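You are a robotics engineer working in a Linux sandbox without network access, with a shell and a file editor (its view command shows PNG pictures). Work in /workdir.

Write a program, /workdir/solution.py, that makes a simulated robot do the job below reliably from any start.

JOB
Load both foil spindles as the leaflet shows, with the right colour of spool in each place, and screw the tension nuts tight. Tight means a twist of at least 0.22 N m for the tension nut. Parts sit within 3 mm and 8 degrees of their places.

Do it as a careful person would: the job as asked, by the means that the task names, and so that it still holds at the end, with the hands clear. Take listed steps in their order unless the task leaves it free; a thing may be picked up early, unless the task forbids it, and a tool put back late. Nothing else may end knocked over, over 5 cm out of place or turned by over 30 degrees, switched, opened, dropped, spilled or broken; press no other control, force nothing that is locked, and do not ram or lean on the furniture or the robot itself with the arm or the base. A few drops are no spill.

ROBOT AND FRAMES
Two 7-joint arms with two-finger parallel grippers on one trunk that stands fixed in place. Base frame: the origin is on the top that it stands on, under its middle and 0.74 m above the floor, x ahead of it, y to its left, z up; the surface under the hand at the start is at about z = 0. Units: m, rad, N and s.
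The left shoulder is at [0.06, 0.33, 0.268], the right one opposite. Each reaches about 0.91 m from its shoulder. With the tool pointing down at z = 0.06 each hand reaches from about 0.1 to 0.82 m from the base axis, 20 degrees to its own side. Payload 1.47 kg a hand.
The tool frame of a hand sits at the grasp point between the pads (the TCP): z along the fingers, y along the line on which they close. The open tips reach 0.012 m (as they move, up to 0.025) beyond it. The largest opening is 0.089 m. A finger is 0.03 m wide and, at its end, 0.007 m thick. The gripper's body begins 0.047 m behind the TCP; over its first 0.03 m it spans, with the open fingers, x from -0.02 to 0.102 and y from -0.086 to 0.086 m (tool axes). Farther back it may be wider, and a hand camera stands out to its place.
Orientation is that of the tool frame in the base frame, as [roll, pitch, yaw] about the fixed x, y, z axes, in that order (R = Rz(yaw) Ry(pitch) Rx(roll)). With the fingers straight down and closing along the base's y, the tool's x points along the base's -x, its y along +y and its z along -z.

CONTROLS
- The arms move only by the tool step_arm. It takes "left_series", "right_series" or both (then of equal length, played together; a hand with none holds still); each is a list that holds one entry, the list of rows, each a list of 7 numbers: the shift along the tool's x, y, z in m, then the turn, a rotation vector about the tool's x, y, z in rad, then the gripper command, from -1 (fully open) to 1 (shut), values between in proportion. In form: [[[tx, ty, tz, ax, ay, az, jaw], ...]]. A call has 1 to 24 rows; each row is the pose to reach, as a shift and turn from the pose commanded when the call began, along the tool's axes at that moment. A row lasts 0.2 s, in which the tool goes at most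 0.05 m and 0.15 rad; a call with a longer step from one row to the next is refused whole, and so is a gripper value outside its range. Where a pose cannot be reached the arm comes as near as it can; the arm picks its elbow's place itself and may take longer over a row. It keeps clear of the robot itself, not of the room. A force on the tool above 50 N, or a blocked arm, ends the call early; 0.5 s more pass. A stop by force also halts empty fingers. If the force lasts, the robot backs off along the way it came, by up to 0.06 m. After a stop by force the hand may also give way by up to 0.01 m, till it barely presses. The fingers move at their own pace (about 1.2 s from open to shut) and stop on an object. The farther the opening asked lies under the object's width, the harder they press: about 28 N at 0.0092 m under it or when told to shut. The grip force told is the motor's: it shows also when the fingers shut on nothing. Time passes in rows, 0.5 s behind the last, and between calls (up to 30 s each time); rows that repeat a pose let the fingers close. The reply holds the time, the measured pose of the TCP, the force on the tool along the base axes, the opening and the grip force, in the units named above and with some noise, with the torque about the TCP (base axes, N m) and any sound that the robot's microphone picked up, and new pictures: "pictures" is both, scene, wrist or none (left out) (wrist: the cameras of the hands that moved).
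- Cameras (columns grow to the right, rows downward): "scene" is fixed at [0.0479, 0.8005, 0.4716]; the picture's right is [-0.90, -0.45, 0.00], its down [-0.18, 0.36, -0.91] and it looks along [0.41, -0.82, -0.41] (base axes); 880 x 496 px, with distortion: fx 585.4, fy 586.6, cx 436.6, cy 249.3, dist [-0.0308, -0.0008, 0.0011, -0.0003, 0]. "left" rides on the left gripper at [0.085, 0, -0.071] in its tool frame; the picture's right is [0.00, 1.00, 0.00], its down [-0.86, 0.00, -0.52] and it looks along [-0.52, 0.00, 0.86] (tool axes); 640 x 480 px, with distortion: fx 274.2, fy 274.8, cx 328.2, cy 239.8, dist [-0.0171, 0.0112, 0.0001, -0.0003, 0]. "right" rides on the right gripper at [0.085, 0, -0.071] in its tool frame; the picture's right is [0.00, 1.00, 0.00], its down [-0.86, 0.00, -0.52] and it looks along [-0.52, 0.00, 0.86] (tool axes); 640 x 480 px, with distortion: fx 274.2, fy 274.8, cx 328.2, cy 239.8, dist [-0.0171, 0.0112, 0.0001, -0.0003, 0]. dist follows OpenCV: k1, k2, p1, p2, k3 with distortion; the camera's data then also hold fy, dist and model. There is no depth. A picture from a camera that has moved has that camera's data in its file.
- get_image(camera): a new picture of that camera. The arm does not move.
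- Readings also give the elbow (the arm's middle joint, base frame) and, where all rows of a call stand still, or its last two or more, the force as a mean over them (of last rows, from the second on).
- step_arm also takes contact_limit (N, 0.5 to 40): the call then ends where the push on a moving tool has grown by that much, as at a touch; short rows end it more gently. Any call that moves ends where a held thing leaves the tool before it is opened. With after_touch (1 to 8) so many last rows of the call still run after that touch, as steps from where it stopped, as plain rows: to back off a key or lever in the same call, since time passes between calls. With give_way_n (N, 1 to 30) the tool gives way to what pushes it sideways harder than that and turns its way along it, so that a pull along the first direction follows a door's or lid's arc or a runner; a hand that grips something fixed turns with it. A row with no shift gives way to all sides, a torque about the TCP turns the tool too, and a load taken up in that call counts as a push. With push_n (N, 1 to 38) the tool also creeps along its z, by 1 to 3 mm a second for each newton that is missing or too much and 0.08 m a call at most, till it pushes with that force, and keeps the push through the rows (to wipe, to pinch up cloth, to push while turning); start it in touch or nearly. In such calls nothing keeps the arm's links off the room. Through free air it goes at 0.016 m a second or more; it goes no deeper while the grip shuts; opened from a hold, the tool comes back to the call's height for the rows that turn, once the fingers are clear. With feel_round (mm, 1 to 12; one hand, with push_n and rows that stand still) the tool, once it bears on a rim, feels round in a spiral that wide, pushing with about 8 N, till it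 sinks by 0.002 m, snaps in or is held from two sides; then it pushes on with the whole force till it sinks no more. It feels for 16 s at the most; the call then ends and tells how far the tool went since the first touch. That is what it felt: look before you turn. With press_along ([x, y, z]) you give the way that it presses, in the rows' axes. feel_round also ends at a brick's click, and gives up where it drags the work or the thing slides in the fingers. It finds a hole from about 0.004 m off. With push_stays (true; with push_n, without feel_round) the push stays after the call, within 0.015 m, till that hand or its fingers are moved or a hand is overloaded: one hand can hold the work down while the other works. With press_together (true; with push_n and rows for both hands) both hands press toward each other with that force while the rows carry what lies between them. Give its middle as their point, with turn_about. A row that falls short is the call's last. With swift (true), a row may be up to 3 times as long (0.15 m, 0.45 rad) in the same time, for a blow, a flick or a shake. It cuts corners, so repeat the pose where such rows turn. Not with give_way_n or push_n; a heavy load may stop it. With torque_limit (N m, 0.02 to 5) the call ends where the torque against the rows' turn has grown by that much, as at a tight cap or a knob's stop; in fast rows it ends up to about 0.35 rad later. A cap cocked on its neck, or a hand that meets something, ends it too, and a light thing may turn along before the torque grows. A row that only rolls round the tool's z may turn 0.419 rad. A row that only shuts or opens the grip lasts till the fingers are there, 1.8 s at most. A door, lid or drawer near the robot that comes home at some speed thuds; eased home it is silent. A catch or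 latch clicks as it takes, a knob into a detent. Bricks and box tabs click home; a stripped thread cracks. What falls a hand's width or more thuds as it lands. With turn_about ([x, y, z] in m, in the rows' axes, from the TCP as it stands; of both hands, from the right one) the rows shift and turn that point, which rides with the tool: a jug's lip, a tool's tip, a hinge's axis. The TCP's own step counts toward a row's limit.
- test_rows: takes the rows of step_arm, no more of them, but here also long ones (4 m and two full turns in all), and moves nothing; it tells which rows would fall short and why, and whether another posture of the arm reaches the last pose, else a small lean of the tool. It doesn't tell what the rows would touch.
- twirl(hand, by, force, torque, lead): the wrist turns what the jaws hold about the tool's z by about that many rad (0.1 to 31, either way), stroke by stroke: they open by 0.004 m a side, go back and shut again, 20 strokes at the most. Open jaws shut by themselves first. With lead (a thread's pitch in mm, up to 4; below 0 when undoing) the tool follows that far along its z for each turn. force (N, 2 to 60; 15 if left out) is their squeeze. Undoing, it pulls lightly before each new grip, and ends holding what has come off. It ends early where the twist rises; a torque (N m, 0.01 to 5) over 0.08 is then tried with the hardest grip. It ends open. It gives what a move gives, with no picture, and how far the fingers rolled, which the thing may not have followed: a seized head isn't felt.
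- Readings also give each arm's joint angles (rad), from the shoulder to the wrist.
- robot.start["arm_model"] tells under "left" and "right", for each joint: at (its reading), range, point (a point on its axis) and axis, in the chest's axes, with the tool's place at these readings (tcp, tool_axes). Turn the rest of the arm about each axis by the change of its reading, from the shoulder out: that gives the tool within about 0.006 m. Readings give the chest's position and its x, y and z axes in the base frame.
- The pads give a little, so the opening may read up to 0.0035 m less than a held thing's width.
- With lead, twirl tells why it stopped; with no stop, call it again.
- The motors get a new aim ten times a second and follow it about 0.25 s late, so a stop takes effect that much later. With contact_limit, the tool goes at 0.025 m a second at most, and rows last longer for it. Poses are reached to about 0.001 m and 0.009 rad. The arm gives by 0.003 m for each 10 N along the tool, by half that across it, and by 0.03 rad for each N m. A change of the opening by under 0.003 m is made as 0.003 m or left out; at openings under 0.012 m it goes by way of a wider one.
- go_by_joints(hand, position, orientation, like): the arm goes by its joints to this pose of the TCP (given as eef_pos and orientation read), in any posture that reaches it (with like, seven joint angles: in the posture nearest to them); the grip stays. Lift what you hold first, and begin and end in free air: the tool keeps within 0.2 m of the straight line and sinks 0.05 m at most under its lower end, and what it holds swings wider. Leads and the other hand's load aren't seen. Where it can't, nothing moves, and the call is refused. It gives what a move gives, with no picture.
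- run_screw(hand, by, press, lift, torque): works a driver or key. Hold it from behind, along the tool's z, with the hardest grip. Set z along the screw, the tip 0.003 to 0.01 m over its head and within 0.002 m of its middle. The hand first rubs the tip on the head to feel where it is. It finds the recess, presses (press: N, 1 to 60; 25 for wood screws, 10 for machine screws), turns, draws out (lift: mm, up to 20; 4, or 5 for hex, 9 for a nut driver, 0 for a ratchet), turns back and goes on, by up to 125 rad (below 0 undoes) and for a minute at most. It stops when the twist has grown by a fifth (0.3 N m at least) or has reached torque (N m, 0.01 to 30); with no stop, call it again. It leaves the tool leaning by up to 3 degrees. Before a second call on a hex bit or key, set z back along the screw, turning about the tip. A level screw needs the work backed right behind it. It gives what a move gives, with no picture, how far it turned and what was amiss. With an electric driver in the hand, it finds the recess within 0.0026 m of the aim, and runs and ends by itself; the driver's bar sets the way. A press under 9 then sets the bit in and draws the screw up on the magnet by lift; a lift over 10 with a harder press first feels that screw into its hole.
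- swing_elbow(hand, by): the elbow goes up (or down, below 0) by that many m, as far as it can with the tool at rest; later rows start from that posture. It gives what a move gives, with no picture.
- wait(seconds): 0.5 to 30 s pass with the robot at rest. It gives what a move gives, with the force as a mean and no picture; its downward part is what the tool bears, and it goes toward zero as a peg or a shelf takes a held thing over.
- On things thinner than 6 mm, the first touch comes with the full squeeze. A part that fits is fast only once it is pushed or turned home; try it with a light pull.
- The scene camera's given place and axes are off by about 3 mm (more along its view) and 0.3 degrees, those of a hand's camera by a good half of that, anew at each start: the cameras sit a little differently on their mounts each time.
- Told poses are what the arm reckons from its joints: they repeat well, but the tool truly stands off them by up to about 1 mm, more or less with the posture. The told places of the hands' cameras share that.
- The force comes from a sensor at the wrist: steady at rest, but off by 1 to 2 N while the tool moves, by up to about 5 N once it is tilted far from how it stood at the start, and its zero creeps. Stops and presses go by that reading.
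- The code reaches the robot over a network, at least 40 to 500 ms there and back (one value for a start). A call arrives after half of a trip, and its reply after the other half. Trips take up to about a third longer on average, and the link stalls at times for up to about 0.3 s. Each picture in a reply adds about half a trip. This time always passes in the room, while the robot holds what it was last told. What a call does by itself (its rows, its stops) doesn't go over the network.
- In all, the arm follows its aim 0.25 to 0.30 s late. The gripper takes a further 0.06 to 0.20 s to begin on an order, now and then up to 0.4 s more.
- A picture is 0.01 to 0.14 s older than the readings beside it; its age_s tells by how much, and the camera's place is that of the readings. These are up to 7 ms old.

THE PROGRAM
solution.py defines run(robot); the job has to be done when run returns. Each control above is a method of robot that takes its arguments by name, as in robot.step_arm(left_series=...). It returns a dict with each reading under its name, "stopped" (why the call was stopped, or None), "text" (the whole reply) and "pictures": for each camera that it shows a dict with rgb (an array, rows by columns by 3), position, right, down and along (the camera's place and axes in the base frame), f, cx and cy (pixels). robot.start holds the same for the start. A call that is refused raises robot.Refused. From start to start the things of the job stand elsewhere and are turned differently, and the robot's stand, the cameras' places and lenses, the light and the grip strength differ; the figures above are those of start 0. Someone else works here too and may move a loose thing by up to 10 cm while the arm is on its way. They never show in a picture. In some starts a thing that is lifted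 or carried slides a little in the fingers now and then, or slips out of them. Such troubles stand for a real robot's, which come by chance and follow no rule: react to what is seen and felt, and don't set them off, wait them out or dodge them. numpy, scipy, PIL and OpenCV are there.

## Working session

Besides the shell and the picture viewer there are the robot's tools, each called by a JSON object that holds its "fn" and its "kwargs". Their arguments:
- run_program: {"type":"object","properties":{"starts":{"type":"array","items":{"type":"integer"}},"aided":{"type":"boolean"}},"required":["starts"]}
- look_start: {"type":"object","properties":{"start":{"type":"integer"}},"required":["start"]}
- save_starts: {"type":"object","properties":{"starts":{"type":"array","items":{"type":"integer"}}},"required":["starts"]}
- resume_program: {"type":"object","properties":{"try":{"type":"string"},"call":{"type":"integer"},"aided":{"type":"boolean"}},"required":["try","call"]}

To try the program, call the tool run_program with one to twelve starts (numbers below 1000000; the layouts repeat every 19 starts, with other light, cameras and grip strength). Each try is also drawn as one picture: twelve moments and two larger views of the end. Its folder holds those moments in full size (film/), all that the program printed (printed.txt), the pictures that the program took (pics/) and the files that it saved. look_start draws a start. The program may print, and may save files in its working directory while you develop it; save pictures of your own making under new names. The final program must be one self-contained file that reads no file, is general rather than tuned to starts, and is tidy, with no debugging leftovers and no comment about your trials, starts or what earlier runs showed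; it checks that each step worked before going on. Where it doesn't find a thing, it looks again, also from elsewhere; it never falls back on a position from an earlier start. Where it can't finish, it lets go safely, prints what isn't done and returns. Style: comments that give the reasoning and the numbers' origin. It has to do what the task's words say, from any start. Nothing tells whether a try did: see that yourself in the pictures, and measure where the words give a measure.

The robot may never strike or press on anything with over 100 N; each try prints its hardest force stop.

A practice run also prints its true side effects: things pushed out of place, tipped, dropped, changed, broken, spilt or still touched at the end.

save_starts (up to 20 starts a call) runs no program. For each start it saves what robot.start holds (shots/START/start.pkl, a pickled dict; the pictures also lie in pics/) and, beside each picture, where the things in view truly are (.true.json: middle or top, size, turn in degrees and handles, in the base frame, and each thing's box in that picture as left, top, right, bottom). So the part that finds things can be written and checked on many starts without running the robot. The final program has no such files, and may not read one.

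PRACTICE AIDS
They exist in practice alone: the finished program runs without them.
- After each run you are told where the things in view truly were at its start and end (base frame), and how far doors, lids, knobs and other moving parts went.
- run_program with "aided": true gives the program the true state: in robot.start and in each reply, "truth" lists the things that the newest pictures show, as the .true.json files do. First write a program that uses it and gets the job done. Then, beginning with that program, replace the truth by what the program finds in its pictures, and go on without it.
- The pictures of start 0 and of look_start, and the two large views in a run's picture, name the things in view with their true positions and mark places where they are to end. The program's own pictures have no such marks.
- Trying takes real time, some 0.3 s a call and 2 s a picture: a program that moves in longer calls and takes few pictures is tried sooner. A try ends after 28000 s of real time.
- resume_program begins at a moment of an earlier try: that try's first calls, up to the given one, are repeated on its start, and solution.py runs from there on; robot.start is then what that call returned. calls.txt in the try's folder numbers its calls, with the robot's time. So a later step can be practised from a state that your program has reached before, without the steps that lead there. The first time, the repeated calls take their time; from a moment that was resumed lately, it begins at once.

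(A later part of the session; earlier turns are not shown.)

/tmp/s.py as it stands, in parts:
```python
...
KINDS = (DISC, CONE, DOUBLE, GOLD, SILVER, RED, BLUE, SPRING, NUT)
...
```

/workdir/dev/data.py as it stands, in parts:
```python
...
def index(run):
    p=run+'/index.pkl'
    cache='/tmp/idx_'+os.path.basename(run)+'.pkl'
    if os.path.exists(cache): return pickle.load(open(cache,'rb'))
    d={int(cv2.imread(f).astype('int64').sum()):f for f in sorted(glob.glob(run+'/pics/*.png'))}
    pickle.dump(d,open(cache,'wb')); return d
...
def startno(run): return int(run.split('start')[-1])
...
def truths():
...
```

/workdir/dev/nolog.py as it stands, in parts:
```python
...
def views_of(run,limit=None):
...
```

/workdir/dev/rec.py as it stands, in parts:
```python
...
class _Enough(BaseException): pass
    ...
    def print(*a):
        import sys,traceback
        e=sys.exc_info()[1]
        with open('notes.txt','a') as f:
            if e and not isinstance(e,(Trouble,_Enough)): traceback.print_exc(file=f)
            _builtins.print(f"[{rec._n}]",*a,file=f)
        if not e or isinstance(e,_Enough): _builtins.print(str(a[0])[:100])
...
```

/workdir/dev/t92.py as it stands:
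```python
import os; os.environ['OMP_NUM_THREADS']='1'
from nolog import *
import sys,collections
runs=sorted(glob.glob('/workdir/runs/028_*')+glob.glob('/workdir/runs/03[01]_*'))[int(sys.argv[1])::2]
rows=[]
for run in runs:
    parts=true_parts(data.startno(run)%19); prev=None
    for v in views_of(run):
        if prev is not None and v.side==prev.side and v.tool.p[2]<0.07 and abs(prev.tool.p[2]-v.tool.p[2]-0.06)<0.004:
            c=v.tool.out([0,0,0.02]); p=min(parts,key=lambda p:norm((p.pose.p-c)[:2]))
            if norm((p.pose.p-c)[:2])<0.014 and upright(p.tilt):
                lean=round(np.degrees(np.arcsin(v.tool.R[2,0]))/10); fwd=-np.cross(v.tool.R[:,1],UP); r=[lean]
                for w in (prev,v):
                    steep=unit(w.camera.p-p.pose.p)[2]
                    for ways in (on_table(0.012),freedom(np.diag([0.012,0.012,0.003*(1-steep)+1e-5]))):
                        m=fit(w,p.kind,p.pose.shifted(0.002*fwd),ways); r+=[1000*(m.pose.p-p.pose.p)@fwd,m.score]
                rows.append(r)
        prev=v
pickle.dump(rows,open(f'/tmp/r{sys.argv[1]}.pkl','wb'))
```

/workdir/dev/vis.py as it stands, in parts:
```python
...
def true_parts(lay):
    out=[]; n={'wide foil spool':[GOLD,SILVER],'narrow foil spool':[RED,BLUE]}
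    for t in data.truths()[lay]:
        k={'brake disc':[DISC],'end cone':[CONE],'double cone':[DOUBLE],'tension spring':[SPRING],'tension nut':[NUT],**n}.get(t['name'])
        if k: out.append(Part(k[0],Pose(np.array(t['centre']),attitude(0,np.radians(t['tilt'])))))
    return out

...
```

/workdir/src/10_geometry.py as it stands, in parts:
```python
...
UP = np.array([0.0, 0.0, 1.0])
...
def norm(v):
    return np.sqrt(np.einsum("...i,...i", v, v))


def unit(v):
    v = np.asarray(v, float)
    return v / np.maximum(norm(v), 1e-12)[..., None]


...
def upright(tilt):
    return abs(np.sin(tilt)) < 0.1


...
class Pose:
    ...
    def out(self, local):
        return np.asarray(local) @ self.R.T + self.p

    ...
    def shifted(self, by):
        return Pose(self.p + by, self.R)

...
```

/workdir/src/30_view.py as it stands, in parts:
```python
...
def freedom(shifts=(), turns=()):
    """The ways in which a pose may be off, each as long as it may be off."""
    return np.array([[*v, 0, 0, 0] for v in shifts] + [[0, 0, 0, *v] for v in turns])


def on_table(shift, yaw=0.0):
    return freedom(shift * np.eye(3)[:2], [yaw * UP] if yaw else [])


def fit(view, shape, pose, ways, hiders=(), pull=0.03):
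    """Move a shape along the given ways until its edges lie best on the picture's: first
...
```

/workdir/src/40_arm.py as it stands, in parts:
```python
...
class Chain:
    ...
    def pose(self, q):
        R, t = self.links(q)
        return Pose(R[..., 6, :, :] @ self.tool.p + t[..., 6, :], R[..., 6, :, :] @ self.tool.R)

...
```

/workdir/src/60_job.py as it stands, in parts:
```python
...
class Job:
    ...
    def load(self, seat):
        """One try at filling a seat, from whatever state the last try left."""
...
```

```bash
cd /workdir && cat src/00_head.py src/10_geometry.py src/20_things.py src/30_view.py
```

```text
"""Load both foil spindles as the leaflet shows, and screw the tension nuts tight.

The hand cameras survey the table. Each thing is found by its colour and then located by
fitting its known edges to the picture. For each place on the spindles, in the leaflet's
order, the program chooses an arm, a hold and a free way, takes the part, measures part and
spindle tip in one picture, and leads the part down by feel. The nuts are run down with a
light grip and tightened against a torque limit. Each step is checked, and where it did not
work it is tried again from what is then seen.
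"""

from dataclasses import dataclass, replace
from functools import cached_property
from itertools import product
from operator import attrgetter

import cv2
import numpy as np
from scipy.spatial.transform import Rotation

MM = 0.001
UP = np.array([0.0, 0.0, 1.0])
HANDS = ("left", "right")
HEADINGS = np.radians(np.arange(0, 360, 15))


# --------------------------------------------------------------------------------------
# Geometry
# --------------------------------------------------------------------------------------

def norm(v):
    return np.sqrt(np.einsum("...i,...i", v, v))


def unit(v):
    v = np.asarray(v, float)
    return v / np.maximum(norm(v), 1e-12)[..., None]


def level(heading):
    """The horizontal unit vector with this compass heading."""
    return np.array([np.cos(heading), np.sin(heading), 0.0])


def turn(rotvec):
    return Rotation.from_rotvec(rotvec).as_matrix()


def turn_vector(matrix):
    return Rotation.from_matrix(matrix).as_rotvec()


def turns_about(axis, angles):
    """Rotation matrices about one unit axis for a whole array of angles (Rodrigues)."""
    k = np.cross(np.eye(3), axis)
    angles = np.asarray(angles)[..., None, None]
    return np.eye(3) + np.sin(angles) * k + (1 - np.cos(angles)) * (k @ k)


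def turn_onto(a, b):
    """The smallest rotation that takes direction a to direction b."""
    cross = np.cross(a, b)
    if norm(cross) < 1e-9:
        return np.eye(3) if a @ b > 0 else turn(np.pi * unit(np.cross(a, [0.6, 0.8, 0.0])))
    return turn(unit(cross) * np.arctan2(norm(cross), a @ b))


def wrap(angle):
    return (angle + np.pi) % (2 * np.pi) - np.pi


def upright(tilt):
    return abs(np.sin(tilt)) < 0.1


@dataclass
class Pose:
    """A frame: its origin p and the matrix R whose columns are its axes."""
    p: np.ndarray
    R: np.ndarray

    def out(self, local):
        return np.asarray(local) @ self.R.T + self.p

    def into(self, points):
        return (np.asarray(points) - self.p) @ self.R

    def shifted(self, by):
        return Pose(self.p + by, self.R)

    def __matmul__(self, inner):
        return Pose(self.out(inner.p), self.R @ inner.R)

    def inverse(self):
        return Pose(-self.p @ self.R, self.R.T)

    def toward(self, other, share):
        swing = turn_vector(self.R.T @ other.R)
        return Pose(self.p + share * (other.p - self.p), self.R @ turn(share * swing))


def flat_pose(x, y, yaw, z=0.0):
    return Pose(np.array([x, y, z]), turns_about(UP, yaw))


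def tool_axes(heading, lean):
    """Tool axes with the camera side facing `heading` and the fingers pointing `lean`
    away from straight down toward that same side, so that the camera is on top."""
    ahead = level(heading)
    x = np.cos(lean) * ahead + np.sin(lean) * UP
    z = np.sin(lean) * ahead - np.cos(lean) * UP
    return np.column_stack([x, np.cross(z, x), z])


@dataclass
class Box:
    pose: Pose
    half: tuple

    def distance(self, points):
        d = np.abs(self.pose.into(points)) - self.half
        return norm(np.maximum(d, 0)) + np.minimum(d.max(-1), 0)

    def hides(self, eye, points):
        """Which of the points lie behind this box, seen from the eye (slab test)."""
        start = self.pose.into(eye)
        ray = self.pose.into(points) - start + 1e-12
        a, b = (self.half - start) / ray, (-start - self.half) / ray
        enter, leave = np.minimum(a, b).max(-1), np.maximum(a, b).min(-1)
        return np.maximum(enter, 0) < np.minimum(leave, 1)


class Walls(Box):
    """A box to stay inside of."""

    def distance(self, points):
        return -super().distance(points)


@dataclass
class Rod:
    """A flat-ended cylinder from a to b."""
    a: np.ndarray
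    b: np.ndarray
    radius: float

    def distance(self, points):
        span = np.subtract(self.b, self.a)
        rel = points - np.add(self.a, self.b) / 2
        along = rel @ unit(span)
        side = np.sqrt(np.maximum(norm(rel) ** 2 - along ** 2, 0)) - self.radius
        end = np.abs(along) - norm(span) / 2
        inside = np.minimum(np.maximum(side, end), 0)
        return np.hypot(np.maximum(side, 0), np.maximum(end, 0)) + inside

    def hides(self, eye, points):
        """Which of the points lie behind this rod: the line of sight is tested where it
        comes nearest to the axis between the two end planes."""
        span = np.subtract(self.b, self.a)
        start, ray, axis = eye - self.a, points - eye, unit(span)
        ends = (np.array([[0], [norm(span)]]) - start @ axis) / (ray @ axis + 1e-12)
        enter, leave = np.maximum(ends.min(0), 0), np.minimum(ends.max(0), 1)
        start, ray = np.cross(start, axis), np.cross(ray, axis)
        nearest = np.clip(-(ray @ start) / (norm(ray) ** 2 + 1e-12), enter, leave)
        return (enter < leave) & (norm(start + nearest[:, None] * ray) < self.radius)


# --------------------------------------------------------------------------------------
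# The things of the job. Sizes are in mm, measured in close-up pictures.
# --------------------------------------------------------------------------------------

def lines(*pairs, spacing=2 * MM):
    """Edge samples along straight lines: rows of a point and the stretch it stands for."""
    samples = []
    for a, b in np.array(pairs, float):
        count = int(norm(b - a) / spacing) + 1
        along = a + (np.arange(count)[:, None] + 0.5) / count * (b - a)
        samples.append(np.c_[along, np.tile((b - a) / count, (count, 1))])
    return np.concatenate(samples)


def lattice(x0, x1, y0, y1, pitch, z=0.0):
    x, y = np.mgrid[x0:x1 + 1e-9:pitch, y0:y1 + 1e-9:pitch]
    return np.stack([x, y, np.full_like(x, z)], -1)


def circle(radius, z):
    """Edge samples, about 2 mm apart, round the z axis."""
    count = int(np.pi * radius / MM) + 6
    a = np.arange(count) * 2 * np.pi / count
    return np.c_[radius * np.cos(a), radius * np.sin(a), np.full(count, z),
                 2 * np.pi * radius / count * np.c_[-np.sin(a), np.cos(a), 0 * a]]


class Kind:
    """A kind of part. All are turned shapes with a bore, given by the (radius, height)
    corners of their outer wall. Their own frame is in the middle, z along the bore."""

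    def __init__(self, name, wall, bore, colours, mouth=None, core=None):
        self.name, self.bore, self.colours = name, bore * MM, colours
        self.radius, self.height = np.max(wall, 0) * MM
        self.wall = np.array(wall) * MM - [0, self.height / 2]
        self.two_way = np.allclose(self.wall, self.wall[::-1] * [1, -1])
        # The two ends of the widest stretch of wall: it is gripped, and it bears in a stack.
        self.rim = self.wall[self.wall[:, 0] > self.radius - MM, 1]
        rings = [(r * MM, end * self.height / 2)
                 for r in (mouth or bore, core) if r for end in (-1, 1)]
        self.circles = np.concatenate([circle(r, z) for r, z in [*self.wall, *rings]])
        section = np.array([rings[-2], *self.wall, rings[-1]])
        self.skin = np.concatenate([circle(r, z)[:, :3] for r, z in (section[1:] + section[:-1]) / 2])

    def in_sight(self, eye, points):
        """Which points on the part are not hidden by the part itself."""
        steps = np.geomspace(0.5 * MM, 2 * self.radius, 12)[:, None, None]
        x, y, z = np.moveaxis(points + steps * unit(eye - points), -1, 0)
        r, outer = np.hypot(x, y), np.interp(z, self.wall[:, 1], self.wall[:, 0], 0, 0)
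        return ~((r > self.bore + 0.1 * MM) & (r < outer - 0.1 * MM)).any(0)

    def edges(self, eye):
        """The rims and the two outlines of each wall that can be seen from the eye."""
        found = [self.circles]
        for (r0, z0), (r1, z1) in zip(self.wall, self.wall[1:]):
            if z1 > z0:
                graze = (r0 + (r1 - r0) * (eye[2] - z0) / (z1 - z0)) / max(norm(eye[:2]), MM)
                for side in (-1, 1) if abs(graze) < 1 else ():
                    out = level(np.arctan2(eye[1], eye[0]) + side * np.arccos(graze))
                    found.append(lines((r0 * out + z0 * UP, r1 * out + z1 * UP)))
        found = np.concatenate(found)
        return found[self.in_sight(eye, found[:, :3])]

    def depth(self, tilt):
        """How far the part reaches below its middle when its axis is tilted from upright."""
        return (self.wall @ [abs(np.sin(tilt)), -np.cos(tilt)]).max()

    def rests(self):
        """The tilts at which it can lie, one for each side of its convex outline; ends first."""
        hull = cv2.convexHull(np.float32(np.r_[self.wall, self.wall * [-1, 1]] / MM))[:, 0]
        dr, dz = (np.roll(hull, -1, 0) - hull).T
        tilts = np.radians(np.unique(np.degrees(np.arctan2(np.abs(dz), dr)).round().astype(float)))
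        return sorted(tilts[tilts < 1.6] if self.two_way else tilts, key=np.sin)


def spool(colour, height, looks):
    return Kind(f"{colour} spool", [(25, 0), (25, height)], 12.5, looks, core=15.5)


# Glossy parts also take on the paler colours listed after their own when they glare.
DISC = Kind("brake disc", [(19, 0), (19, 10)], 6.5, ("cork",))
CONE = Kind("end cone", [(21, 0), (20.7, 10), (12, 10), (10, 22)], 6.5, ("black", "grey"), mouth=7.2)
DOUBLE = Kind("double cone", [(10, 0), (12, 12), (21, 12), (21, 22), (12, 22), (10, 34)], 6.5,
              ("white",), mouth=7.2)
GOLD, SILVER = spool("gold", 50, ("gold",)), spool("silver", 50, ("white", "grey"))
RED, BLUE = spool("red", 30, ("red",)), spool("blue", 30, ("blue",))
SPRING = Kind("tension spring", [(12, 0), (12, 20)], 6.5, ("green",))
NUT = Kind("tension nut", [(12, 0), (12, 6), (16.7, 6), (16.3, 16)], 4.2, ("brass", "white"), mouth=4.8)
KINDS = (DISC, CONE, DOUBLE, GOLD, SILVER, RED, BLUE, SPRING, NUT)


def attitude(heading, tilt):
    """Axes of a part whose own z is tilted from upright toward a heading."""
    return turns_about(UP, heading) @ turn([0, tilt, 0])


@dataclass(eq=False)
class Part:
    kind: Kind
    pose: Pose
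    evidence: float = 0.0   # how much a picture showed of it (see Match)

    @property
    def tilt(self):
        return np.arccos(np.clip(self.pose.R[2, 2], -1, 1))

    @property
    def solid(self):
        return Rod(*self.pose.out(np.outer([-0.5, 0.5], self.kind.height * UP)), self.kind.radius)


class Stand:
    """The plate with its two spindles. Seen from the front, which is the edge with the
    yellow stripe, x points to the right."""
    HALF = np.array([0.120, 0.055])
    TOP, TIP = 0.016, 0.169     # heights of the plate and of the spindles' ends
    SHAFT = 0.006               # a spindle's radius
    FEET = np.array([[-0.062, 0, 0], [0.062, 0, 0]])
    STRIPE = -0.051
    TEAL_MIDDLE, TEAL_LENGTH = TOP * UP, 0.24
    PATCHES = ((lattice(-0.11, 0.11, -0.03, 0.05, 0.02, TOP), ("teal",)),
               (lattice(-0.11, 0.11, STRIPE, STRIPE, 0.01, TOP), ("gold", "brass", "green")),
               (lattice(-0.035, 0.035, -0.042, -0.042, 0.002, TOP), ("white", "grey")),     # the label
               (lattice(-0.11, 0.11, -0.075, -0.075, 0.02), ("table",)),
               (lattice(-0.11, 0.11, 0.075, 0.075, 0.02), ("table",)))

    @classmethod
    def edges(cls, eye):
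        """The plate's upper edges, and the lower ones on the sides that face the eye."""
        corners = np.c_[cls.HALF * [(-1, -1), (1, -1), (1, 1), (-1, 1)], np.full(4, cls.TOP)]
        pairs = []
        for a, b in zip(corners, np.roll(corners, -1, 0)):
            pairs.append((a, b))
            if np.cross(b - a, UP) @ (eye - a) > 0:
                pairs.append((a - cls.TOP * UP, b - cls.TOP * UP))
        pairs += [[(x, cls.STRIPE + y, cls.TOP) for x in (-0.116, 0.116)] for y in (-1.5 * MM, 1.5 * MM)]
        return lines(*pairs, spacing=4 * MM)


class Stud:
    """The top of a spindle, with its frame on the tip. The polished metal mirrors what is
    around it, so only its flat end and its outline can be relied on."""
    RADIUS, LENGTH = 0.004, 0.020

    @classmethod
    def edges(cls, eye):
        across, shoulder = unit(np.cross(eye, UP)), circle(Stand.SHAFT, -cls.LENGTH)
        shoulder = shoulder[(shoulder[:, :2] @ eye[:2] < Stand.SHAFT ** 2)
                            & ~Rod(-cls.LENGTH * UP, 0 * UP, cls.RADIUS).hides(eye, shoulder[:, :3])]
        sides = [side * radius * across - np.outer(ends, UP) for side in (-1, 1) for radius, ends in (
            (cls.RADIUS, (0, 0.8 * cls.LENGTH)), (Stand.SHAFT, (cls.LENGTH, 2 * cls.LENGTH)))]
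        return np.r_[circle(3.5 * MM, 0), circle(3.9 * MM, -0.4 * MM), shoulder, lines(*sides)]


class Leaflet:
    """The sloping board. Its frame is under the middle of its lower edge, x to the right."""
    SLOPE = turn([np.radians(55), 0, 0])
    HALF_WIDTH, LENGTH = 0.21, 0.325
    PANEL = np.array([(0.056, 0.013, 0), (0.195, 0.013, 0), (0.195, 0.076, 0), (0.056, 0.076, 0)]) @ SLOPE.T
    TEAL_MIDDLE, TEAL_LENGTH = PANEL.mean(0), 0.139
    PATCHES = ((lattice(0.065, 0.19, 0.021, 0.07, 0.012) @ SLOPE.T, ("teal",)),
               (lattice(-0.2, 0.05, 0.008, 0.008, 0.01) @ SLOPE.T, ("white", "grey")),
               (lattice(-0.2, 0.2, 0.09, 0.3, 0.04) @ SLOPE.T, ("white", "grey")),
               (lattice(-0.2, 0.2, -0.015, -0.015, 0.02), ("table",)))

    @classmethod
    def edges(cls, eye):
        """The board's outline and the dark panel that shows the stand from above."""
        board = [(-1, 0, 0), (1, 0, 0), (1, 1, 0), (-1, 1, 0)] * np.r_[cls.HALF_WIDTH, cls.LENGTH, 0] @ cls.SLOPE.T
        return lines(*[(shape[k - 1], shape[k]) for shape in (board, cls.PANEL) for k in range(4)], spacing=6 * MM)

    @classmethod
    def solid(cls, pose):
        middle = pose @ Pose(cls.SLOPE @ [0, cls.LENGTH / 2, 0], cls.SLOPE)
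        return Box(middle, (cls.HALF_WIDTH + 3 * MM, cls.LENGTH / 2 + 3 * MM, 4 * MM))


class Fingers:
    """The wide open fingers as the hand's own camera sees them, in the tool frame."""
    OUTLINE = np.array([[(14, 45, 11.1), (-14, 45, 11.1)], [(-15.3, 45, 9), (-15.3, 45, -22)],
                        [(14.7, 47.5, 11.6), (14.7, 51, 11.6)], [(14.7, 52.3, 9), (14.7, 52.3, -6)]]) * MM
    FACES = np.array([(15, y, z) for y in (-50, -48, 48, 50) for z in range(-28, 4)]) * MM

    @classmethod
    def edges(cls, eye):
        return lines(*cls.OUTLINE, *cls.OUTLINE * [1, -1, 1], spacing=MM)

    @staticmethod
    def hiders(tool, opening):
        """Boxes for what the hand hides from its camera: pads, their backs, links, body."""
        half, tip = opening / 2 / MM, fingertip(opening) / MM
        boxes = [((0, 0, -80), (25, 58, 34))]
        for side in (-1, 1):
            boxes += [((0, side * (half + 4), tip - 20), (16, 4.5, 21)),
                      ((0, side * (half + 8), tip - 40), (16, 8, 25)),
                      ((0, side * (half + 14), tip - 60), (20, 14, 22))]
        return [Box(Pose(tool.out(np.multiply(middle, MM)), tool.R), np.multiply(half_size, MM))
                for middle, half_size in boxes]


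# --------------------------------------------------------------------------------------
# Pictures: colours, edges, and fitting a known shape to them
# --------------------------------------------------------------------------------------

# Colours are judged against the table, which takes out each camera's cast and exposure.
# A tone is (brightness, red - green, green - blue) in log units; against true grey the
# beige table has this tint:
TABLE_TINT = np.float32([0.05, 0.13])
TABLE_OVER_FINGERS = np.float32([1.03, 0.04, 0.11])     # its tone less that of the grey fingers
TONES = np.float32([[1 / 3, 1 / 3, 1 / 3], [1, -1, 0], [0, 1, -1]])

# Ranges of hue (degrees), saturation and brightness. Shade and glare keep the hue.
ANY = (-999, 999)
COLOURS = {
    "table": ((45, 95), (0.085, 0.21), (-0.75, 0.4)),
    "red": ((-45, 25), (0.40, 9), ANY),
    "cork": ((30, 56), (0.30, 0.65), (-0.95, 0.15)),
    "brass": ((58, 100), (0.21, 0.50), (-0.45, 9)),
    "gold": ((62, 100), (0.45, 9), ANY),
    "green": ((115, 170), (0.25, 9), ANY),
    "teal": ((180, 235), (0.10, 0.72), (-9, 0.1)),
    "blue": ((215, 290), (0.45, 9), ANY),
    "black": (ANY, (0, 0.16), (-9, -0.6)),
    "grey": (ANY, (0, 0.075), (-0.6, 0.05)),
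    "white": (ANY, (0, 0.09), (0.05, 9)),
}


def pick_pixels(image, pixels, outside=0):
    """The image's values at a two-dimensional array of fractional pixel positions."""
    return cv2.remap(image, np.float32(pixels), None, cv2.INTER_LINEAR, borderValue=outside)


class View:
    """One picture from a hand's camera. `hiders` are solids that may stand in the way, and
    `table` is the tone that the table has for this camera."""

    def __init__(self, picture, camera=None, hiders=(), table=None):
        self.rgb, self.hiders, self.table = np.float32(picture["rgb"]), list(hiders), table
        axes = np.transpose([picture[key] for key in ("right", "down", "along")])
        self.camera = camera or Pose(np.array(picture["position"]), turn(turn_vector(axes)))
        self.focus = np.array([picture["f"], picture.get("fy", picture["f"])])
        self.middle = np.array([picture["cx"], picture["cy"]]) - 0.5    # told from a pixel's corner
        self.dist = np.array(picture.get("dist", np.zeros(5)), float)
        self.size = np.array(self.rgb.shape[1::-1])
        self.masks, self.fields = {}, {}

    def project(self, points):
        q = self.camera.into(points)
        x, y = np.moveaxis(np.clip(q[..., :2] / np.maximum(q[..., 2:], 1e-6), -2, 2), -1, 0)
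        k1, k2, p1, p2, k3 = self.dist
        r2 = x * x + y * y
        gain = 1 + r2 * (k1 + r2 * (k2 + r2 * k3)) * (r2 < 3) + 2 * (p1 * y + p2 * x)
        return np.stack([x * gain + p2 * r2, y * gain + p1 * r2], -1) * self.focus + self.middle

    def on_plane(self, pixels, z):
        """Where the lines of sight through these pixels meet the height z."""
        flat = cv2.undistortPoints(((pixels - self.middle) / self.focus).reshape(-1, 1, 2),
                                   np.eye(3), self.dist)[:, 0]
        rays = np.c_[flat, np.ones(len(flat))] @ self.camera.R.T
        return self.camera.p + rays * (z - self.camera.p[2]) / np.minimum(rays[:, 2:], -1e-3)

    def shows(self, points, hiders=()):
        """Which of the points are in the picture and not behind anything known."""
        seen = (np.abs(self.project(points) - self.size / 2) < self.size / 2 - 3).all(-1)
        for solid in [*self.hiders, *hiders]:
            seen[seen] = ~solid.hides(self.camera.p, points[seen])
        return seen

    @cached_property
    def tones(self):
        return cv2.transform(np.log(cv2.GaussianBlur(self.rgb, (0, 0), 0.8) + 4), TONES)

    def common_tone(self, guess, within):
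        """The middle tone of the pixels that come near to a guess, if there are many."""
        samples = self.tones[:-60:6, ::6].reshape(-1, 3)
        near = samples[norm((samples - guess) * [0.05, 1, 1]) < within]
        return np.median(near, 0) if len(near) > 200 else guess

    @cached_property
    def colour(self):
        """Hue, saturation and brightness of each pixel."""
        tone = self.tones - np.float32(self.common_tone(self.table, 0.04) - np.r_[0, TABLE_TINT])
        saturation, hue = cv2.cartToPolar(tone[..., 1], tone[..., 2], angleInDegrees=True)
        return np.dstack([(hue + 50) % 360 - 50, saturation, tone[..., 0]])

    def mask(self, *colours):
        if colours not in self.masks:
            found = [cv2.inRange(self.colour, *np.transpose(COLOURS[name])) for name in colours]
            self.masks[colours] = np.float32(np.any(found, 0))
        return self.masks[colours]

    def share(self, points, *colours, hiders=()):
        """The share of those of the points in sight that have one of these colours."""
        points = points[self.shows(points, hiders)]
        return float(pick_pixels(self.mask(*colours), self.project(points)[None]).mean()) if len(points) else 0.0

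    def edge_field(self, blur):
        """Per pixel, the direction of the edge through it as (cos, sin) of twice its
        normal's angle, so that the contrast's sign doesn't matter. The length is near 1
        on the crest of any edge that stands out of the grain, however faint."""
        if blur not in self.fields and blur:
            self.fields[blur] = cv2.GaussianBlur(self.edge_field(0), (0, 0), blur) * (1 + blur ** 2) ** 0.5
        elif blur not in self.fields:
            # Adding 60 grey levels keeps the logarithm from blowing up the grain in the dark.
            tone = cv2.transform(np.log(cv2.GaussianBlur(self.rgb, (0, 0), 0.6) + 60), TONES)
            gx, gy = cv2.Scharr(tone, -1, 1, 0), cv2.Scharr(tone, -1, 0, 1)
            xx, xy, yy = (cv2.transform(a * b, np.ones((1, 3))) for a, b in ((gx, gx), (gx, gy), (gy, gy)))
            # Left out are grain, soft shadows (under 1.2 % a pixel; Scharr's gain is 32)
            # and the halos that a camera's sharpening draws beside strong edges.
            floor = 4 * float(np.median((xx + yy)[:280:4, ::4])) + (0.012 * 32) ** 2
            crest = sum(share * cv2.dilate(xx + yy, np.ones((n, n))) for n, share in ((3, 0.9), (7, 0.1)))
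            self.fields[blur] = np.dstack([xx - yy, 2 * xy]) / (crest[..., None] + floor)
        return self.fields[blur]

    def trace(self, shape, pose, hiders):
        """A shape's edge samples in sight: the points, their normals in the picture and
        their lengths in pixels, and which share of the shape's edges that is."""
        edges = shape.edges(pose.into(self.camera.p))
        points, stretch = pose.out(edges[:, :3]), edges[:, 3:] @ pose.R.T
        seen = self.shows(points, hiders)
        points, stretch = points[seen], stretch[seen]
        along = self.project(points + stretch / 2) - self.project(points - stretch / 2)
        return points, unit(along[:, ::-1] * [1, -1]), norm(along), seen.mean()


@dataclass
class Match:
    pose: Pose
    score: float = 0.0      # mean agreement of the edges in sight: 0 by chance, 1 at best
    seen: float = 0.0       # the share of the edges that is in sight
    length: float = 0.0     # and their length in pixels

    @property
    def agreement(self):
        return self.score * self.length

    @property
    def evidence(self):
        """Pixels of edge that agree, beyond the fifth that a search finds anywhere."""
        return self.agreement - 0.2 * self.length


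AGREEMENT, EVIDENCE = attrgetter("agreement"), attrgetter("evidence")


def freedom(shifts=(), turns=()):
    """The ways in which a pose may be off, each as long as it may be off."""
    return np.array([[*v, 0, 0, 0] for v in shifts] + [[0, 0, 0, *v] for v in turns])


def on_table(shift, yaw=0.0):
    return freedom(shift * np.eye(3)[:2], [yaw * UP] if yaw else [])


def fit(view, shape, pose, ways, hiders=(), pull=0.03):
    """Move a shape along the given ways until its edges lie best on the picture's: first
    over a grid that covers all of them, then over ever finer ones. `pull` is the score
    that going a whole way costs; it holds what the picture can't tell."""
    def grid(*halves):
        return np.stack(np.meshgrid(*[np.arange(-k, k + 1) for k in halves]), -1).reshape(-1, len(ways))

    guess, off = pose, np.zeros(len(ways))
    for stage in ((None,), (1.0, 0.5), (0.3, 0.1)):
        points, normals, lengths, seen = view.trace(shape, pose, hiders)
        if len(points) < 20:
            return Match(guess)
        pixels = view.project(points)
        motion = ways[:, None, :3] + np.cross(ways[:, None, 3:], points - pose.p)
        flow = (view.project(points + 0.01 * motion) - pixels) / 0.01
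        across = np.einsum("wni,ni->wn", flow, normals)
        weights = np.c_[normals[:, 0] ** 2 - normals[:, 1] ** 2, 2 * normals.prod(1)]
        weights = np.float32(weights * lengths[:, None] / lengths.sum()).ravel()
        # Combine the ways so that each moves the edges on its own, by `reach` pixels.
        reach, combined = np.linalg.eigh(across @ across.T / len(points))
        reach, step = np.sqrt(reach + 1), np.zeros(len(ways))
        for pitch in stage:
            if pitch is None:
                pitch = max(1.0, 2 * (reach.prod() / 1500) ** (1 / len(ways)))
                trials, blur = grid(*np.ceil(reach / pitch)), round(pitch)
            else:
                trials, blur = grid(*[2 if len(ways) < 5 else 1] * len(ways)), 0
            trials = step + (pitch * trials / reach) @ combined.T
            moved = pixels + (trials @ flow.reshape(len(ways), -1)).reshape(len(trials), -1, 2)
            scores = pick_pixels(view.edge_field(blur), moved).reshape(len(trials), -1) @ weights
            best = np.argmax(scores - pull * norm(off + trials) ** 2)
            step = trials[best]
        off = off + step
        pose = Pose(guess.p + off @ ways[:, :3], turn(off @ ways[:, 3:]) @ guess.R)
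    return Match(pose, float(scores[best]), seen, lengths.sum())
```

```bash
cd /workdir && cat dev/nolog.py; cat dev/vis.py; cat dev/sub.py; cat build.sh; cat dev/build_inject.sh; ls shots | head -80; nproc
```

```text
"""Views of a try that has no recorder log: the tool's pose follows from the told camera."""
from vis import *
import json,glob,pickle
def views_of(run,limit=None):
    no=run.split('start')[-1]; st=pickle.load(open(f'/workdir/shots/{no}/start.pkl','rb'))
    arms={s:Arm(FakeRobot(st),s) for s in HANDS}; told={}
    for s,a in arms.items(): a.view([]); told[s]=a.pose.inverse()@View(st['pictures'][s]).camera
    for f in sorted(glob.glob(run+'/pics/*.png'),key=lambda f:int(f.split('/')[-1].split('_')[0]))[:limit]:
        s=f[:-4].split('_')[-1]
        if s=='scene': continue
        p=json.load(open(f[:-4]+'.json')); p['rgb']=cv2.imread(f)[...,::-1].copy()
        tool=View(p).camera@told[s].inverse(); a=arms[s]
        v=View(p,tool@a.mount,Fingers.hiders(tool,0.089)+list(MAST)+[c for b in arms.values() for c in b.chain.column],a.table_tone)
        v.name=f.split('/')[-1][:-4]; v.tool=tool; v.side=s; v.arms=arms
        yield v
from lib import *
def toolpose(reply,side): return Pose(np.array(reply[side+'_eef_pos']),Rotation.from_euler('xyz',reply[side+'_orientation']).as_matrix())
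def overlay(view,items,box=None,scale=2,text=None,field=False):
    im=view.rgb[...,::-1].astype(np.uint8)
    if field: im=cv2.cvtColor((255*norm(view.edge_field(0))).clip(0,255).astype(np.uint8),cv2.COLOR_GRAY2BGR)
    x0,y0,x1,y1=[int(v) for v in (box if box is not None else (0,0,*view.size))]
    im=cv2.warpAffine(im,np.float32([[scale,0,(0.5-x0)*scale-0.5],[0,scale,(0.5-y0)*scale-0.5]]),(int(round((x1-x0)*scale)),int(round((y1-y0)*scale))),flags=cv2.INTER_CUBIC)
    for it in items:
        shape,pose=it[:2]; pts=view.trace(shape,pose,it[3] if len(it)>3 else ())[0]
        for p in view.project(pts):
            u,v=((p-[x0,y0]+0.5)*scale-0.5).round().astype(int)
            if 0<=v<im.shape[0] and 0<=u<im.shape[1]: im[v:v+1+(scale>3),u:u+1+(scale>3)]=(255,0,255)
        if len(it)>2 and it[2]: cv2.putText(im,it[2],tuple(((view.project(pose.p)-[x0,y0])*scale+[-25,-18]).astype(int)),0,0.4,(0,0,255))
    if text: cv2.putText(im,text,(2,11),0,0.38,(0,255,255))
    return im
def around(view,items,text=None,size=200,margin=1.3,**k):
    px=view.project(items[0][1].out(items[0][0].edges(items[0][1].into(view.camera.p))[:,:3])); c=(px.max(0)+px.min(0))/2; h=int(max(np.ptp(px,axis=0).max()/2*margin,8)); c=c.astype(int)
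    return cv2.resize(overlay(view,items,(c[0]-h,c[1]-h,c[0]+h,c[1]+h),size/2/h,text,**k),(size,size))
def sheet(ims,cols,out='/workdir/dev/a.png'):
    ims=list(ims)
    while len(ims)%cols: ims.append(0*ims[0])
    cv2.imwrite(out,np.vstack([np.hstack(ims[i:i+cols]) for i in range(0,len(ims),cols)]))
import data
def survey_views(run):
    """Views of an old survey run with finger-calibrated mounts."""
    L=data.log(run); out=[]
    for side in HANDS:
        S=data.shots(run,(side,)); R=[s[3] if side+'_eef_pos' in s[3] else L[s[0]-1][2] for s in S]
        P=[data.pic(s) for s in S]; T=[toolpose(r,side) for r in R]; V=[View(p) for p in P]
        M=[fit(v,Fingers,t,freedom(0.005*t.R.T),pull=0.01).pose.inverse()@v.camera for v,t in zip(V,T)]
        M=[M[k] for k in (0,2,3)]
        mount=Pose(np.median([m.p for m in M],0),Rotation.from_matrix([m.R for m in M]).mean().as_matrix())
        for k,(p,t,r) in enumerate(zip(P,T,R)):
            v=View(p,t@mount,Fingers.hiders(t,0.089)+list(MAST),table_tone(run,side)); v.side=side; v.tool=t; v.reply=r; v.k=k; out.append(v)
    return out
def true_parts(lay):
    out=[]; n={'wide foil spool':[GOLD,SILVER],'narrow foil spool':[RED,BLUE]}
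    for t in data.truths()[lay]:
        k={'brake disc':[DISC],'end cone':[CONE],'double cone':[DOUBLE],'tension spring':[SPRING],'tension nut':[NUT],**n}.get(t['name'])
        if k: out.append(Part(k[0],Pose(np.array(t['centre']),attitude(0,np.radians(t['tilt'])))))
    return out

import functools
@functools.cache
def table_tone(run,side):
    st=dict(data.log(run)[0][2]); st['pictures']={side:{**st['pictures'][side],'rgb':cv2.imread(run+'/pics/000_%s.png'%side)[...,::-1]}}
    a=Arm(FakeRobot(st),side); a.view([]); return a.table_tone
def sub(f,a,b):
    f='/workdir/'+f if not f.startswith('/') else f
    s=open(f).read(); assert s.count(a)==1,(f,a,s.count(a)); open(f,'w').write(s.replace(a,b))
G,T,V,F,A,C,H,J=['src/%s.py'%n for n in '10_geometry 20_things 30_view 35_find 40_arm 50_control 55_holds 60_job'.split()]
def between(f,a,b,new):
    f='/workdir/'+f; s=open(f).read(); assert s.count(a)==1,(a,s.count(a)); i=s.index(a); j=s.index(b,i+1) if b else len(s); open(f,'w').write(s[:i]+new+s[j:])
#!/bin/bash
# build.sh [limit]: with a limit (sim seconds) the practice recorder is appended
cd /workdir; cat src/*.py > solution.py
if [ -n "$1" ]; then echo "_LIMIT=$1" >> solution.py; cat dev/rec.py >> solution.py; fi
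python3 -c "exec(open('/workdir/solution.py').read())" && wc -l solution.py
cd /workdir; cat src/*.py > solution.py; echo "_P_DROP=$1; _P_MOVE=$2; _LIMIT=$3" >> solution.py; cat dev/inject.py dev/rec.py >> solution.py; python3 -c "exec(open('/workdir/solution.py').read())"
0
1
10
11
112146
115901
12
13
14
15
16
166570
17
18
183799
19
198952
2
210168
213494
225221
237725
273898
280818
3
348118
352430
395746
397699
4
4115
461593
479575
482209
486341
489083
494391
5
509197
586345
598238
6
632921
683832
698640
7
721099
731615
738653
8
816683
83450
9
90390
91476
2
```

```bash
cd /workdir && cat runs/031_start461593/printed.txt; cat runs/031_start494391/printed.txt | head -8; ls runs/031_start461593; ls shots/461593 shots/461593/pics shots/3 shots/3/pics shots/0
```

```text
putting the brake disc on the right spindle: the brake disc sticks 5 mm over its seat
putting the brake disc on the right spindle: the brake disc sticks 5 mm over its seat
putting the brake disc on the right spindle: the brake disc sticks 5 mm over its seat
putting the brake disc on the right spindle: the brake disc sticks 5 mm over its seat
putting the brake disc on the right spindle: the brake disc sticks 6 mm over its seat
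putting the brake disc on the right spindle: the brake disc sticks 6 mm over its seat
putting the brake disc on the right spindle: the brake disc sticks 5 mm over its seat
putting the brake disc on the right spindle: the brake disc sticks 6 mm over its seat
putting the brake disc on the right spindle: the brake disc sticks 158 mm over its seat
putting the brake disc on the right spindle: the brake disc sticks 5 mm over its seat
putting the brake disc on the right spindle: the brake disc sticks 158 mm over its seat
putting the brake disc on the right spindle: the brake disc is not to be seen in its place
putting the brake disc on the right spindle: no brake disc is to be seen
putting the brake disc on the right spindle: no free way for the right arm
putting the brake disc on the right spindle: the brake disc is no longer between the fingers
putting the brake disc on the right spindle: the fingers met something over the brake disc
putting the brake disc on the right spindle: the brake disc is no longer between the fingers
putting the brake disc on the right spindle: no free way for the right arm
putting the brake disc on the right spindle: the fingers met something over the brake disc
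putting the brake disc on the right spindle: the brake disc is no longer between the fingers
Not done: putting the brake disc on the right spindle; putting the end cone on the left spindle; putting the end cone on the right spindle; putting the gold spool on the left spindle; putting the blue spool on the right spindle; putting the double cone on the left spindle; putting the double cone on the right spindle; putting the red spool on the left spindle; putting the silver spool on the right spindle; putting the end cone on the left spindle; putting the end cone on the right spindle; putting the tension spring on the left spindle; putting the tension spring on the right spindle; putting the tension nut on the left spindle; tightening the tension nut on the left spindle; putting the tension nut on the right spindle; tightening the tension nut on the right spindle
putting the end cone on the left spindle: the end cone is not in the fingers
putting the double cone on the left spindle: the double cone is not in the fingers
putting the end cone on the left spindle: the end cone is no longer between the fingers
putting the end cone on the right spindle: the end cone is not as it was seen before
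putting the end cone on the right spindle: the end cone is not in the fingers
putting the end cone on the right spindle: no way to take the end cone
putting the end cone on the right spindle: no way to take the end cone
putting the end cone on the right spindle: no way to take the end cone
calls.txt
film
film.png
pics
printed.txt
solution.py
shots/0:
pics
start.pkl

shots/3:
pics
start.pkl

shots/3/pics:
000_left.json
000_left.png
000_left.true.json
000_right.json
000_right.png
000_right.true.json
000_scene.json
000_scene.png
000_scene.true.json

shots/461593:
pics
start.pkl

shots/461593/pics:
000_left.json
000_left.png
000_left.true.json
000_right.json
000_right.png
000_right.true.json
000_scene.json
000_scene.png
000_scene.true.json
```

```bash
cd /workdir && cat dev/data.py; cat dev/lib.py; cd dev; python3 -c "
import data
T=data.truths()
for k in sorted(T): print(k,len(T[k]))"
```

```text
import pickle, glob, os, json, cv2, numpy as np
def log(run):
    out=[]
    with open(run+'/log.pkl','rb') as f:
        while True:
            try: out.append(pickle.load(f))
            except Exception: break
    return out
def index(run):
    p=run+'/index.pkl'
    cache='/tmp/idx_'+os.path.basename(run)+'.pkl'
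    if os.path.exists(cache): return pickle.load(open(cache,'rb'))
    d={int(cv2.imread(f).astype('int64').sum()):f for f in sorted(glob.glob(run+'/pics/*.png'))}
    pickle.dump(d,open(cache,'wb')); return d
def shots(run,cams=('left','right')):
    """(call number, camera, picture dict, reply, file)"""
    idx=index(run); out=[]
    for n,(name,kw,r) in enumerate(log(run)):
        for c,p in (r.get('pictures') or {}).items():
            if c in cams and p['sum'] in idx: out.append((n,c,p,r,idx[p['sum']]))
    return out
def pic(s):
    p=dict(s[2]); p['rgb']=cv2.imread(s[4])[...,::-1].copy(); return p
def startno(run): return int(run.split('start')[-1])
SURVEYS=sorted(glob.glob('/workdir/runs/01[012]_start*'),key=startno)
def truths():
    cache='/workdir/dev/truths.pkl'
    if os.path.exists(cache): return pickle.load(open(cache,'rb'))
    T={}
    for run in SURVEYS:
        L=T.setdefault(startno(run)%19,[])
        for name,kw,r in log(run):
            for t in r.get('truth') or []:
                if not any(u['name']==t['name'] and np.hypot(*np.subtract(u['centre'],t['centre'])[:2])<0.02 for u in L): L.append(t)
    for f in glob.glob('/workdir/shots/*/pics/*.true.json'):
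        L=T[int(f.split('/')[3])%19]
        for t in json.load(open(f))['things']:
            if not any(u['name']==t['name'] and np.hypot(*np.subtract(u['centre'],t['centre'])[:2])<0.02 for u in L): L.append(t)
    pickle.dump(T,open(cache,'wb')); return T
"""Loads the src pieces into one namespace."""
import glob,sys
for _f in sorted(glob.glob('/workdir/src/*.py')): exec(compile(open(_f).read(),_f,'exec'))
np.set_printoptions(precision=4,suppress=True,linewidth=170)
class FakeRobot:
    class Refused(Exception): pass
    def __init__(s,start): s.start=start
0 0
1 19
2 16
3 17
4 0
5 18
6 17
7 16
8 0
9 0
10 18
11 17
12 0
13 0
14 0
15 0
16 17
17 16
18 0
```

```bash
cd /workdir/dev && python3 - <<'E'
import json
d=json.load(open('/workdir/shots/461593/pics/000_scene.true.json')); print(type(d), list(d)[:5] if isinstance(d,dict) else d[:1]); print(len(d['things']), d['things'][0])
import pickle,glob,numpy as np
T=pickle.load(open('truths.pkl','rb'))
for f in glob.glob('/workdir/shots/*/pics/*.true.json'):
    L=T[int(f.split('/')[3])%19]
    for t in json.load(open(f))['things']:
        if 'centre' in t and not any(u['name']==t['name'] and np.hypot(*np.subtract(u['centre'],t['centre'])[:2])<0.02 for u in L): L.append(t)
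print({k:len(v) for k,v in T.items()})
E
```

```text
<class 'dict'> ['time_s', 'things']
16 {'name': 'spindle stand', 'centre': [0.526, -0.144, 0.085], 'size': [0.24, 0.11, 0.169], 'yaw': 71.0, 'tilt': 0, 'foot_top_z': [0.0, 0.169], 'box': [381, 134, 487, 211]}
{1: 19, 2: 16, 3: 17, 4: 0, 5: 18, 6: 17, 7: 16, 8: 0, 9: 0, 10: 19, 11: 17, 12: 0, 13: 0, 14: 0, 15: 0, 16: 17, 17: 16, 18: 0, 0: 0}
```

```bash
cd /workdir && ls shots/4/pics shots/0/pics; cd dev; sed -i 's/parts=true_parts(data.startno(run)%19); prev=None/parts=true_parts(data.startno(run)%19); prev=None\n    if not parts: continue/' t92.py; (timeout 560 python3 t92.py 0 > /tmp/o0 2>/tmp/e0 &) ; timeout 560 python3 t92.py 1 >/tmp/o1 2>/tmp/e1; sleep 5; cat /tmp/e0 /tmp/e1; ls -la /tmp/r0.pkl /tmp/r1.pkl
```

```text
shots/0/pics:
000_left.json
000_left.png
000_right.json
000_right.png
000_scene.json
000_scene.png

shots/4/pics:
000_left.json
000_left.png
000_right.json
000_right.png
000_scene.json
000_scene.png
-rw-r--r-- 1 agent agent 18676 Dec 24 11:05 /tmp/r0.pkl
-rw-r--r-- 1 agent agent 18918 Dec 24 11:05 /tmp/r1.pkl
```

```bash
cd /workdir/dev && python3 - <<'E'
import pickle,numpy as np
np.set_printoptions(precision=2,suppress=True,linewidth=170)
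R=np.array(pickle.load(open('/tmp/r0.pkl','rb'))+pickle.load(open('/tmp/r1.pkl','rb')))
print('lean n | top fixed mean sd max score | top free | low fixed | low free')
for l in np.unique(R[:,0]):
    r=R[R[:,0]==l]; print(int(l*10),len(r),*[' | %.1f %.1f %.1f s%.2f'%(r[:,c].mean(),r[:,c].std(),np.abs(r[:,c]).max(),r[:,c+1].mean()) for c in (1,3,5,7)])
print(R[R[:,0]<0])
E
```

```text
lean n | top fixed mean sd max score | top free | low fixed | low free
-40 21  | -1.3 2.2 5.5 s0.58  | -1.6 2.0 5.3 s0.60  | -4.2 4.5 11.2 s0.49  | -2.1 1.6 6.1 s0.63
-30 13  | -0.2 0.8 1.5 s0.60  | -0.4 0.9 1.8 s0.61  | -1.4 1.6 4.8 s0.50  | -0.5 2.0 3.0 s0.57
0 2  | -0.8 0.3 1.1 s0.69  | -0.8 0.4 1.1 s0.69  | -0.4 0.6 1.1 s0.65  | -0.6 0.7 1.3 s0.65
20 1  | -0.4 0.0 0.4 s0.72  | -0.4 0.0 0.4 s0.72  | -0.2 0.0 0.2 s0.67  | -0.2 0.0 0.2 s0.67
40 253  | -0.1 1.2 3.8 s0.69  | -0.1 1.2 3.8 s0.69  | -0.0 1.3 7.3 s0.64  | 0.0 1.2 4.1 s0.64
50 8  | -0.3 1.4 1.8 s0.61  | -0.3 1.4 1.8 s0.61  | -0.2 1.2 1.6 s0.57  | -0.1 1.2 1.6 s0.57
60 18  | 0.2 1.1 3.0 s0.65  | 0.2 1.1 3.0 s0.65  | 0.2 1.1 3.0 s0.62  | 0.2 1.1 2.9 s0.62
[[ -4.     1.48   0.63   0.77   0.66   0.05   0.66  -0.02   0.78]
 [ -3.     0.53   0.71  -0.08   0.74   0.34   0.48  -1.49   0.64]
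 [ -3.    -0.47   0.51  -1.16   0.56  -1.4    0.57  -2.58   0.6 ]
 [ -3.     0.88   0.43   1.05   0.43   0.71   0.37   2.61   0.4 ]
 [ -4.    -4.69   0.64  -4.73   0.64  -3.25   0.26  -3.94   0.66]
 [ -4.    -5.46   0.44  -4.71   0.46 -11.19   0.2   -5.73   0.4 ]
 [ -4.    -1.79   0.57  -1.85   0.57  -5.64   0.26  -0.08   0.56]
 [ -4.    -0.26   0.43  -2.13   0.52  -3.5    0.61  -2.18   0.62]
 [ -3.    -1.28   0.69  -0.71   0.72  -4.75   0.44  -0.25   0.64]
 [ -4.    -3.94   0.47  -3.91   0.47  -9.24   0.37  -3.28   0.51]
 [ -4.     3.23   0.62   2.01   0.67   9.6    0.54  -1.8    0.74]
 [ -4.     2.15   0.57   1.42   0.58   0.06   0.58  -1.61   0.62]
 [ -4.     1.46   0.6    0.6    0.64  -0.48   0.71  -0.68   0.76]
 [ -3.     0.58   0.73   0.12   0.74  -0.2    0.63  -0.71   0.65]
 [ -3.    -0.69   0.51  -1.26   0.54  -2.28   0.59  -2.14   0.59]
 [ -3.     0.82   0.47   0.93   0.47   0.37   0.39   2.7    0.44]
 [ -4.     0.14   0.63   0.59   0.64  -5.54   0.44  -0.57   0.57]
 [ -4.    -0.49   0.67   0.18   0.7   -1.88   0.63  -0.56   0.81]
 [ -3.    -0.01   0.78  -0.04   0.78  -2.26   0.57  -0.93   0.67]
 [ -3.    -1.52   0.56  -1.85   0.57  -4.04   0.54  -2.98   0.56]
 [ -3.     0.15   0.46   0.28   0.46  -0.49   0.34   1.83   0.42]
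 [ -4.    -4.05   0.68  -5.29   0.69 -10.32   0.6   -6.11   0.71]
 [ -4.    -3.44   0.37  -2.28   0.4  -10.37   0.22  -2.24   0.37]
 [ -3.    -1.22   0.71  -1.85   0.75  -1.44   0.56  -2.29   0.67]
 [ -4.    -0.36   0.53  -1.28   0.56  -1.98   0.53  -1.34   0.54]
 [ -4.     0.08   0.67   0.12   0.67  -3.82   0.7   -1.79   0.75]
 [ -4.    -1.09   0.63  -1.18   0.63  -4.45   0.62  -2.94   0.64]
 [ -4.    -2.01   0.53  -2.97   0.57  -3.54   0.53  -2.32   0.62]
 [ -4.    -2.19   0.71  -2.2    0.71  -2.64   0.79  -2.53   0.83]
 [ -3.    -0.83   0.75  -1.06   0.76  -2.22   0.66  -1.9    0.68]
 [ -3.    -0.12   0.46   0.09   0.46  -1.16   0.36   1.75   0.43]
 [ -4.    -2.47   0.67  -2.31   0.67  -7.37   0.34  -1.68   0.62]
 [ -4.    -1.79   0.61  -2.07   0.61  -6.79   0.26  -1.33   0.56]
 [ -4.    -1.14   0.47  -2.08   0.52  -5.42   0.52  -2.16   0.62]]
```

```bash
cd /workdir/dev && cat > t93.py <<'E'
import os; os.environ['OMP_NUM_THREADS']='1'
from nolog import *
import sys,collections
runs=sorted(glob.glob('/workdir/runs/028_*')+glob.glob('/workdir/runs/03[01]_*'))[int(sys.argv[1])::2]
rows=[]; thr=collections.Counter()
for run in runs:
    parts=true_parts(data.startno(run)%19); prev=None
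    if not parts: continue
    for v in views_of(run):
        if prev is not None and v.side==prev.side and v.tool.p[2]<0.07 and abs(prev.tool.p[2]-v.tool.p[2]-0.06)<0.004:
            c=v.tool.out([0,0,0.02]); p=min(parts,key=lambda p:norm((p.pose.p-c)[:2]))
            lean=round(np.degrees(np.arcsin(v.tool.R[2,0]))/10)
            if norm((p.pose.p-c)[:2])<0.02 and upright(p.tilt) and (lean<4 or len(rows)%5==0):
                side=v.tool.R[:,1]; fwd=-np.cross(side,UP); r=[lean,KINDS.index(p.kind)]
                m=fit(prev,p.kind,p.pose.shifted(0.002*fwd),on_table(0.012)); r+=[1000*(m.pose.p-p.pose.p)@fwd]
                steep=unit(v.camera.p-m.pose.p)[2]; sight=unit(m.pose.p-prev.camera.p)
                for ways in ([side,steep*fwd],[side,steep*fwd,(1-steep)*sight]):
                    n=fit(v,p.kind,m.pose,freedom(0.006*np.array(ways))); r+=[1000*(n.pose.p-p.pose.p)@fwd,1000*(n.pose.p-p.pose.p)[2],n.score]
                rows.append(r)
        prev=v
pickle.dump(rows,open(f'/tmp/r{sys.argv[1]}.pkl','wb'))
E
(timeout 560 python3 t93.py 0 > /tmp/o0 2>/tmp/e0 &) ; timeout 560 python3 t93.py 1 >/tmp/o1 2>/tmp/e1; sleep 8; cat /tmp/e0 /tmp/e1
python3 - <<'E'
import pickle,numpy as np
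np.set_printoptions(precision=2,suppress=True,linewidth=170)
R=np.array(pickle.load(open('/tmp/r0.pkl','rb'))+pickle.load(open('/tmp/r1.pkl','rb')))
for l in np.unique(R[:,0]):
    r=R[R[:,0]==l]; print(int(l*10),len(r),*[' | %.1f %.1f %.1f'%(r[:,c].mean(),r[:,c].std(),np.abs(r[:,c]).max()) for c in (2,3,6,7)],r[:,5].mean(),r[:,8].mean(),r[:,5].min(),r[:,8].min())
print(R[R[:,0]<-3.5])
E
```

```text
-40 21  | -1.3 2.2 5.5  | -1.9 2.1 5.8  | -0.9 1.5 3.8  | 0.7 0.7 1.7 0.4092702390182586 0.6006495072728112 0.10285906493663788 0.3542462885379791
-30 13  | -0.2 0.8 1.5  | -1.1 1.3 4.0  | -0.4 1.8 2.7  | 0.3 0.6 1.2 0.49677674357707685 0.568867373924989 0.3432624936103821 0.3985276520252228
0 2  | -0.8 0.3 1.1  | -0.4 0.6 1.0  | -0.7 0.7 1.4  | -0.3 0.1 0.3 0.6482236087322235 0.6545095443725586 0.5719780921936035 0.5754731893539429
20 1  | -0.4 0.0 0.4  | -0.2 0.0 0.2  | -0.2 0.0 0.2  | -0.1 0.0 0.1 0.6657052040100098 0.6687399744987488 0.6657052040100098 0.6687399744987488
40 9  | 0.3 0.5 1.1  | 0.3 0.5 1.0  | 0.3 0.5 1.0  | 0.0 0.0 0.0 0.6744467814763387 0.6744832528962029 0.5926106572151184 0.5926106572151184
[[-4.    3.    1.48  0.76 -0.    0.64  0.26 -0.35  0.77]
 [-4.    1.   -4.69 -4.5   0.    0.23 -3.31  1.11  0.64]
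 [-4.    2.   -5.46 -5.8   0.    0.17 -3.84  1.32  0.35]
 [-4.    1.   -1.79 -1.66 -0.    0.14 -0.03  1.19  0.56]
 [-4.    1.   -0.26 -2.48 -0.    0.57 -0.87  0.53  0.6 ]
 [-4.    1.   -3.94 -4.8  -0.    0.26 -2.97  0.97  0.51]
 [-4.    0.    3.23  3.14 -0.    0.47  1.06 -0.68  0.63]
 [-4.    0.    2.15  0.78 -0.    0.54  0.89  0.05  0.53]
 [-4.    3.    1.46  0.22  0.    0.67 -0.03 -0.24  0.74]
 [-4.    0.    0.14 -0.04 -0.    0.29  1.49  1.54  0.52]
 [-4.    3.   -0.49 -1.49  0.    0.61 -0.28  0.72  0.8 ]
 [-4.    0.   -4.05 -4.41  0.    0.37 -3.31  1.22  0.62]
 [-4.    2.   -3.44 -3.53  0.    0.1  -1.1   1.74  0.36]
 [-4.    1.   -0.36 -1.31  0.    0.52 -0.63  0.21  0.53]
 [-4.    0.    0.08 -0.28  0.    0.43 -0.3   0.59  0.7 ]
 [-4.    0.   -1.09 -1.61  0.    0.41 -1.36  0.56  0.58]
 [-4.    1.   -2.01 -2.57 -0.    0.48 -1.72  0.34  0.61]
 [-4.    3.   -2.19 -2.5   0.    0.79 -2.42  0.15  0.83]
 [-4.    1.   -2.47 -2.37  0.    0.29 -0.59  1.45  0.58]
 [-4.    1.   -1.79 -1.66 -0.    0.16  0.24  1.33  0.54]
 [-4.    1.   -1.14 -3.61 -0.    0.45 -0.92  0.88  0.61]]
```

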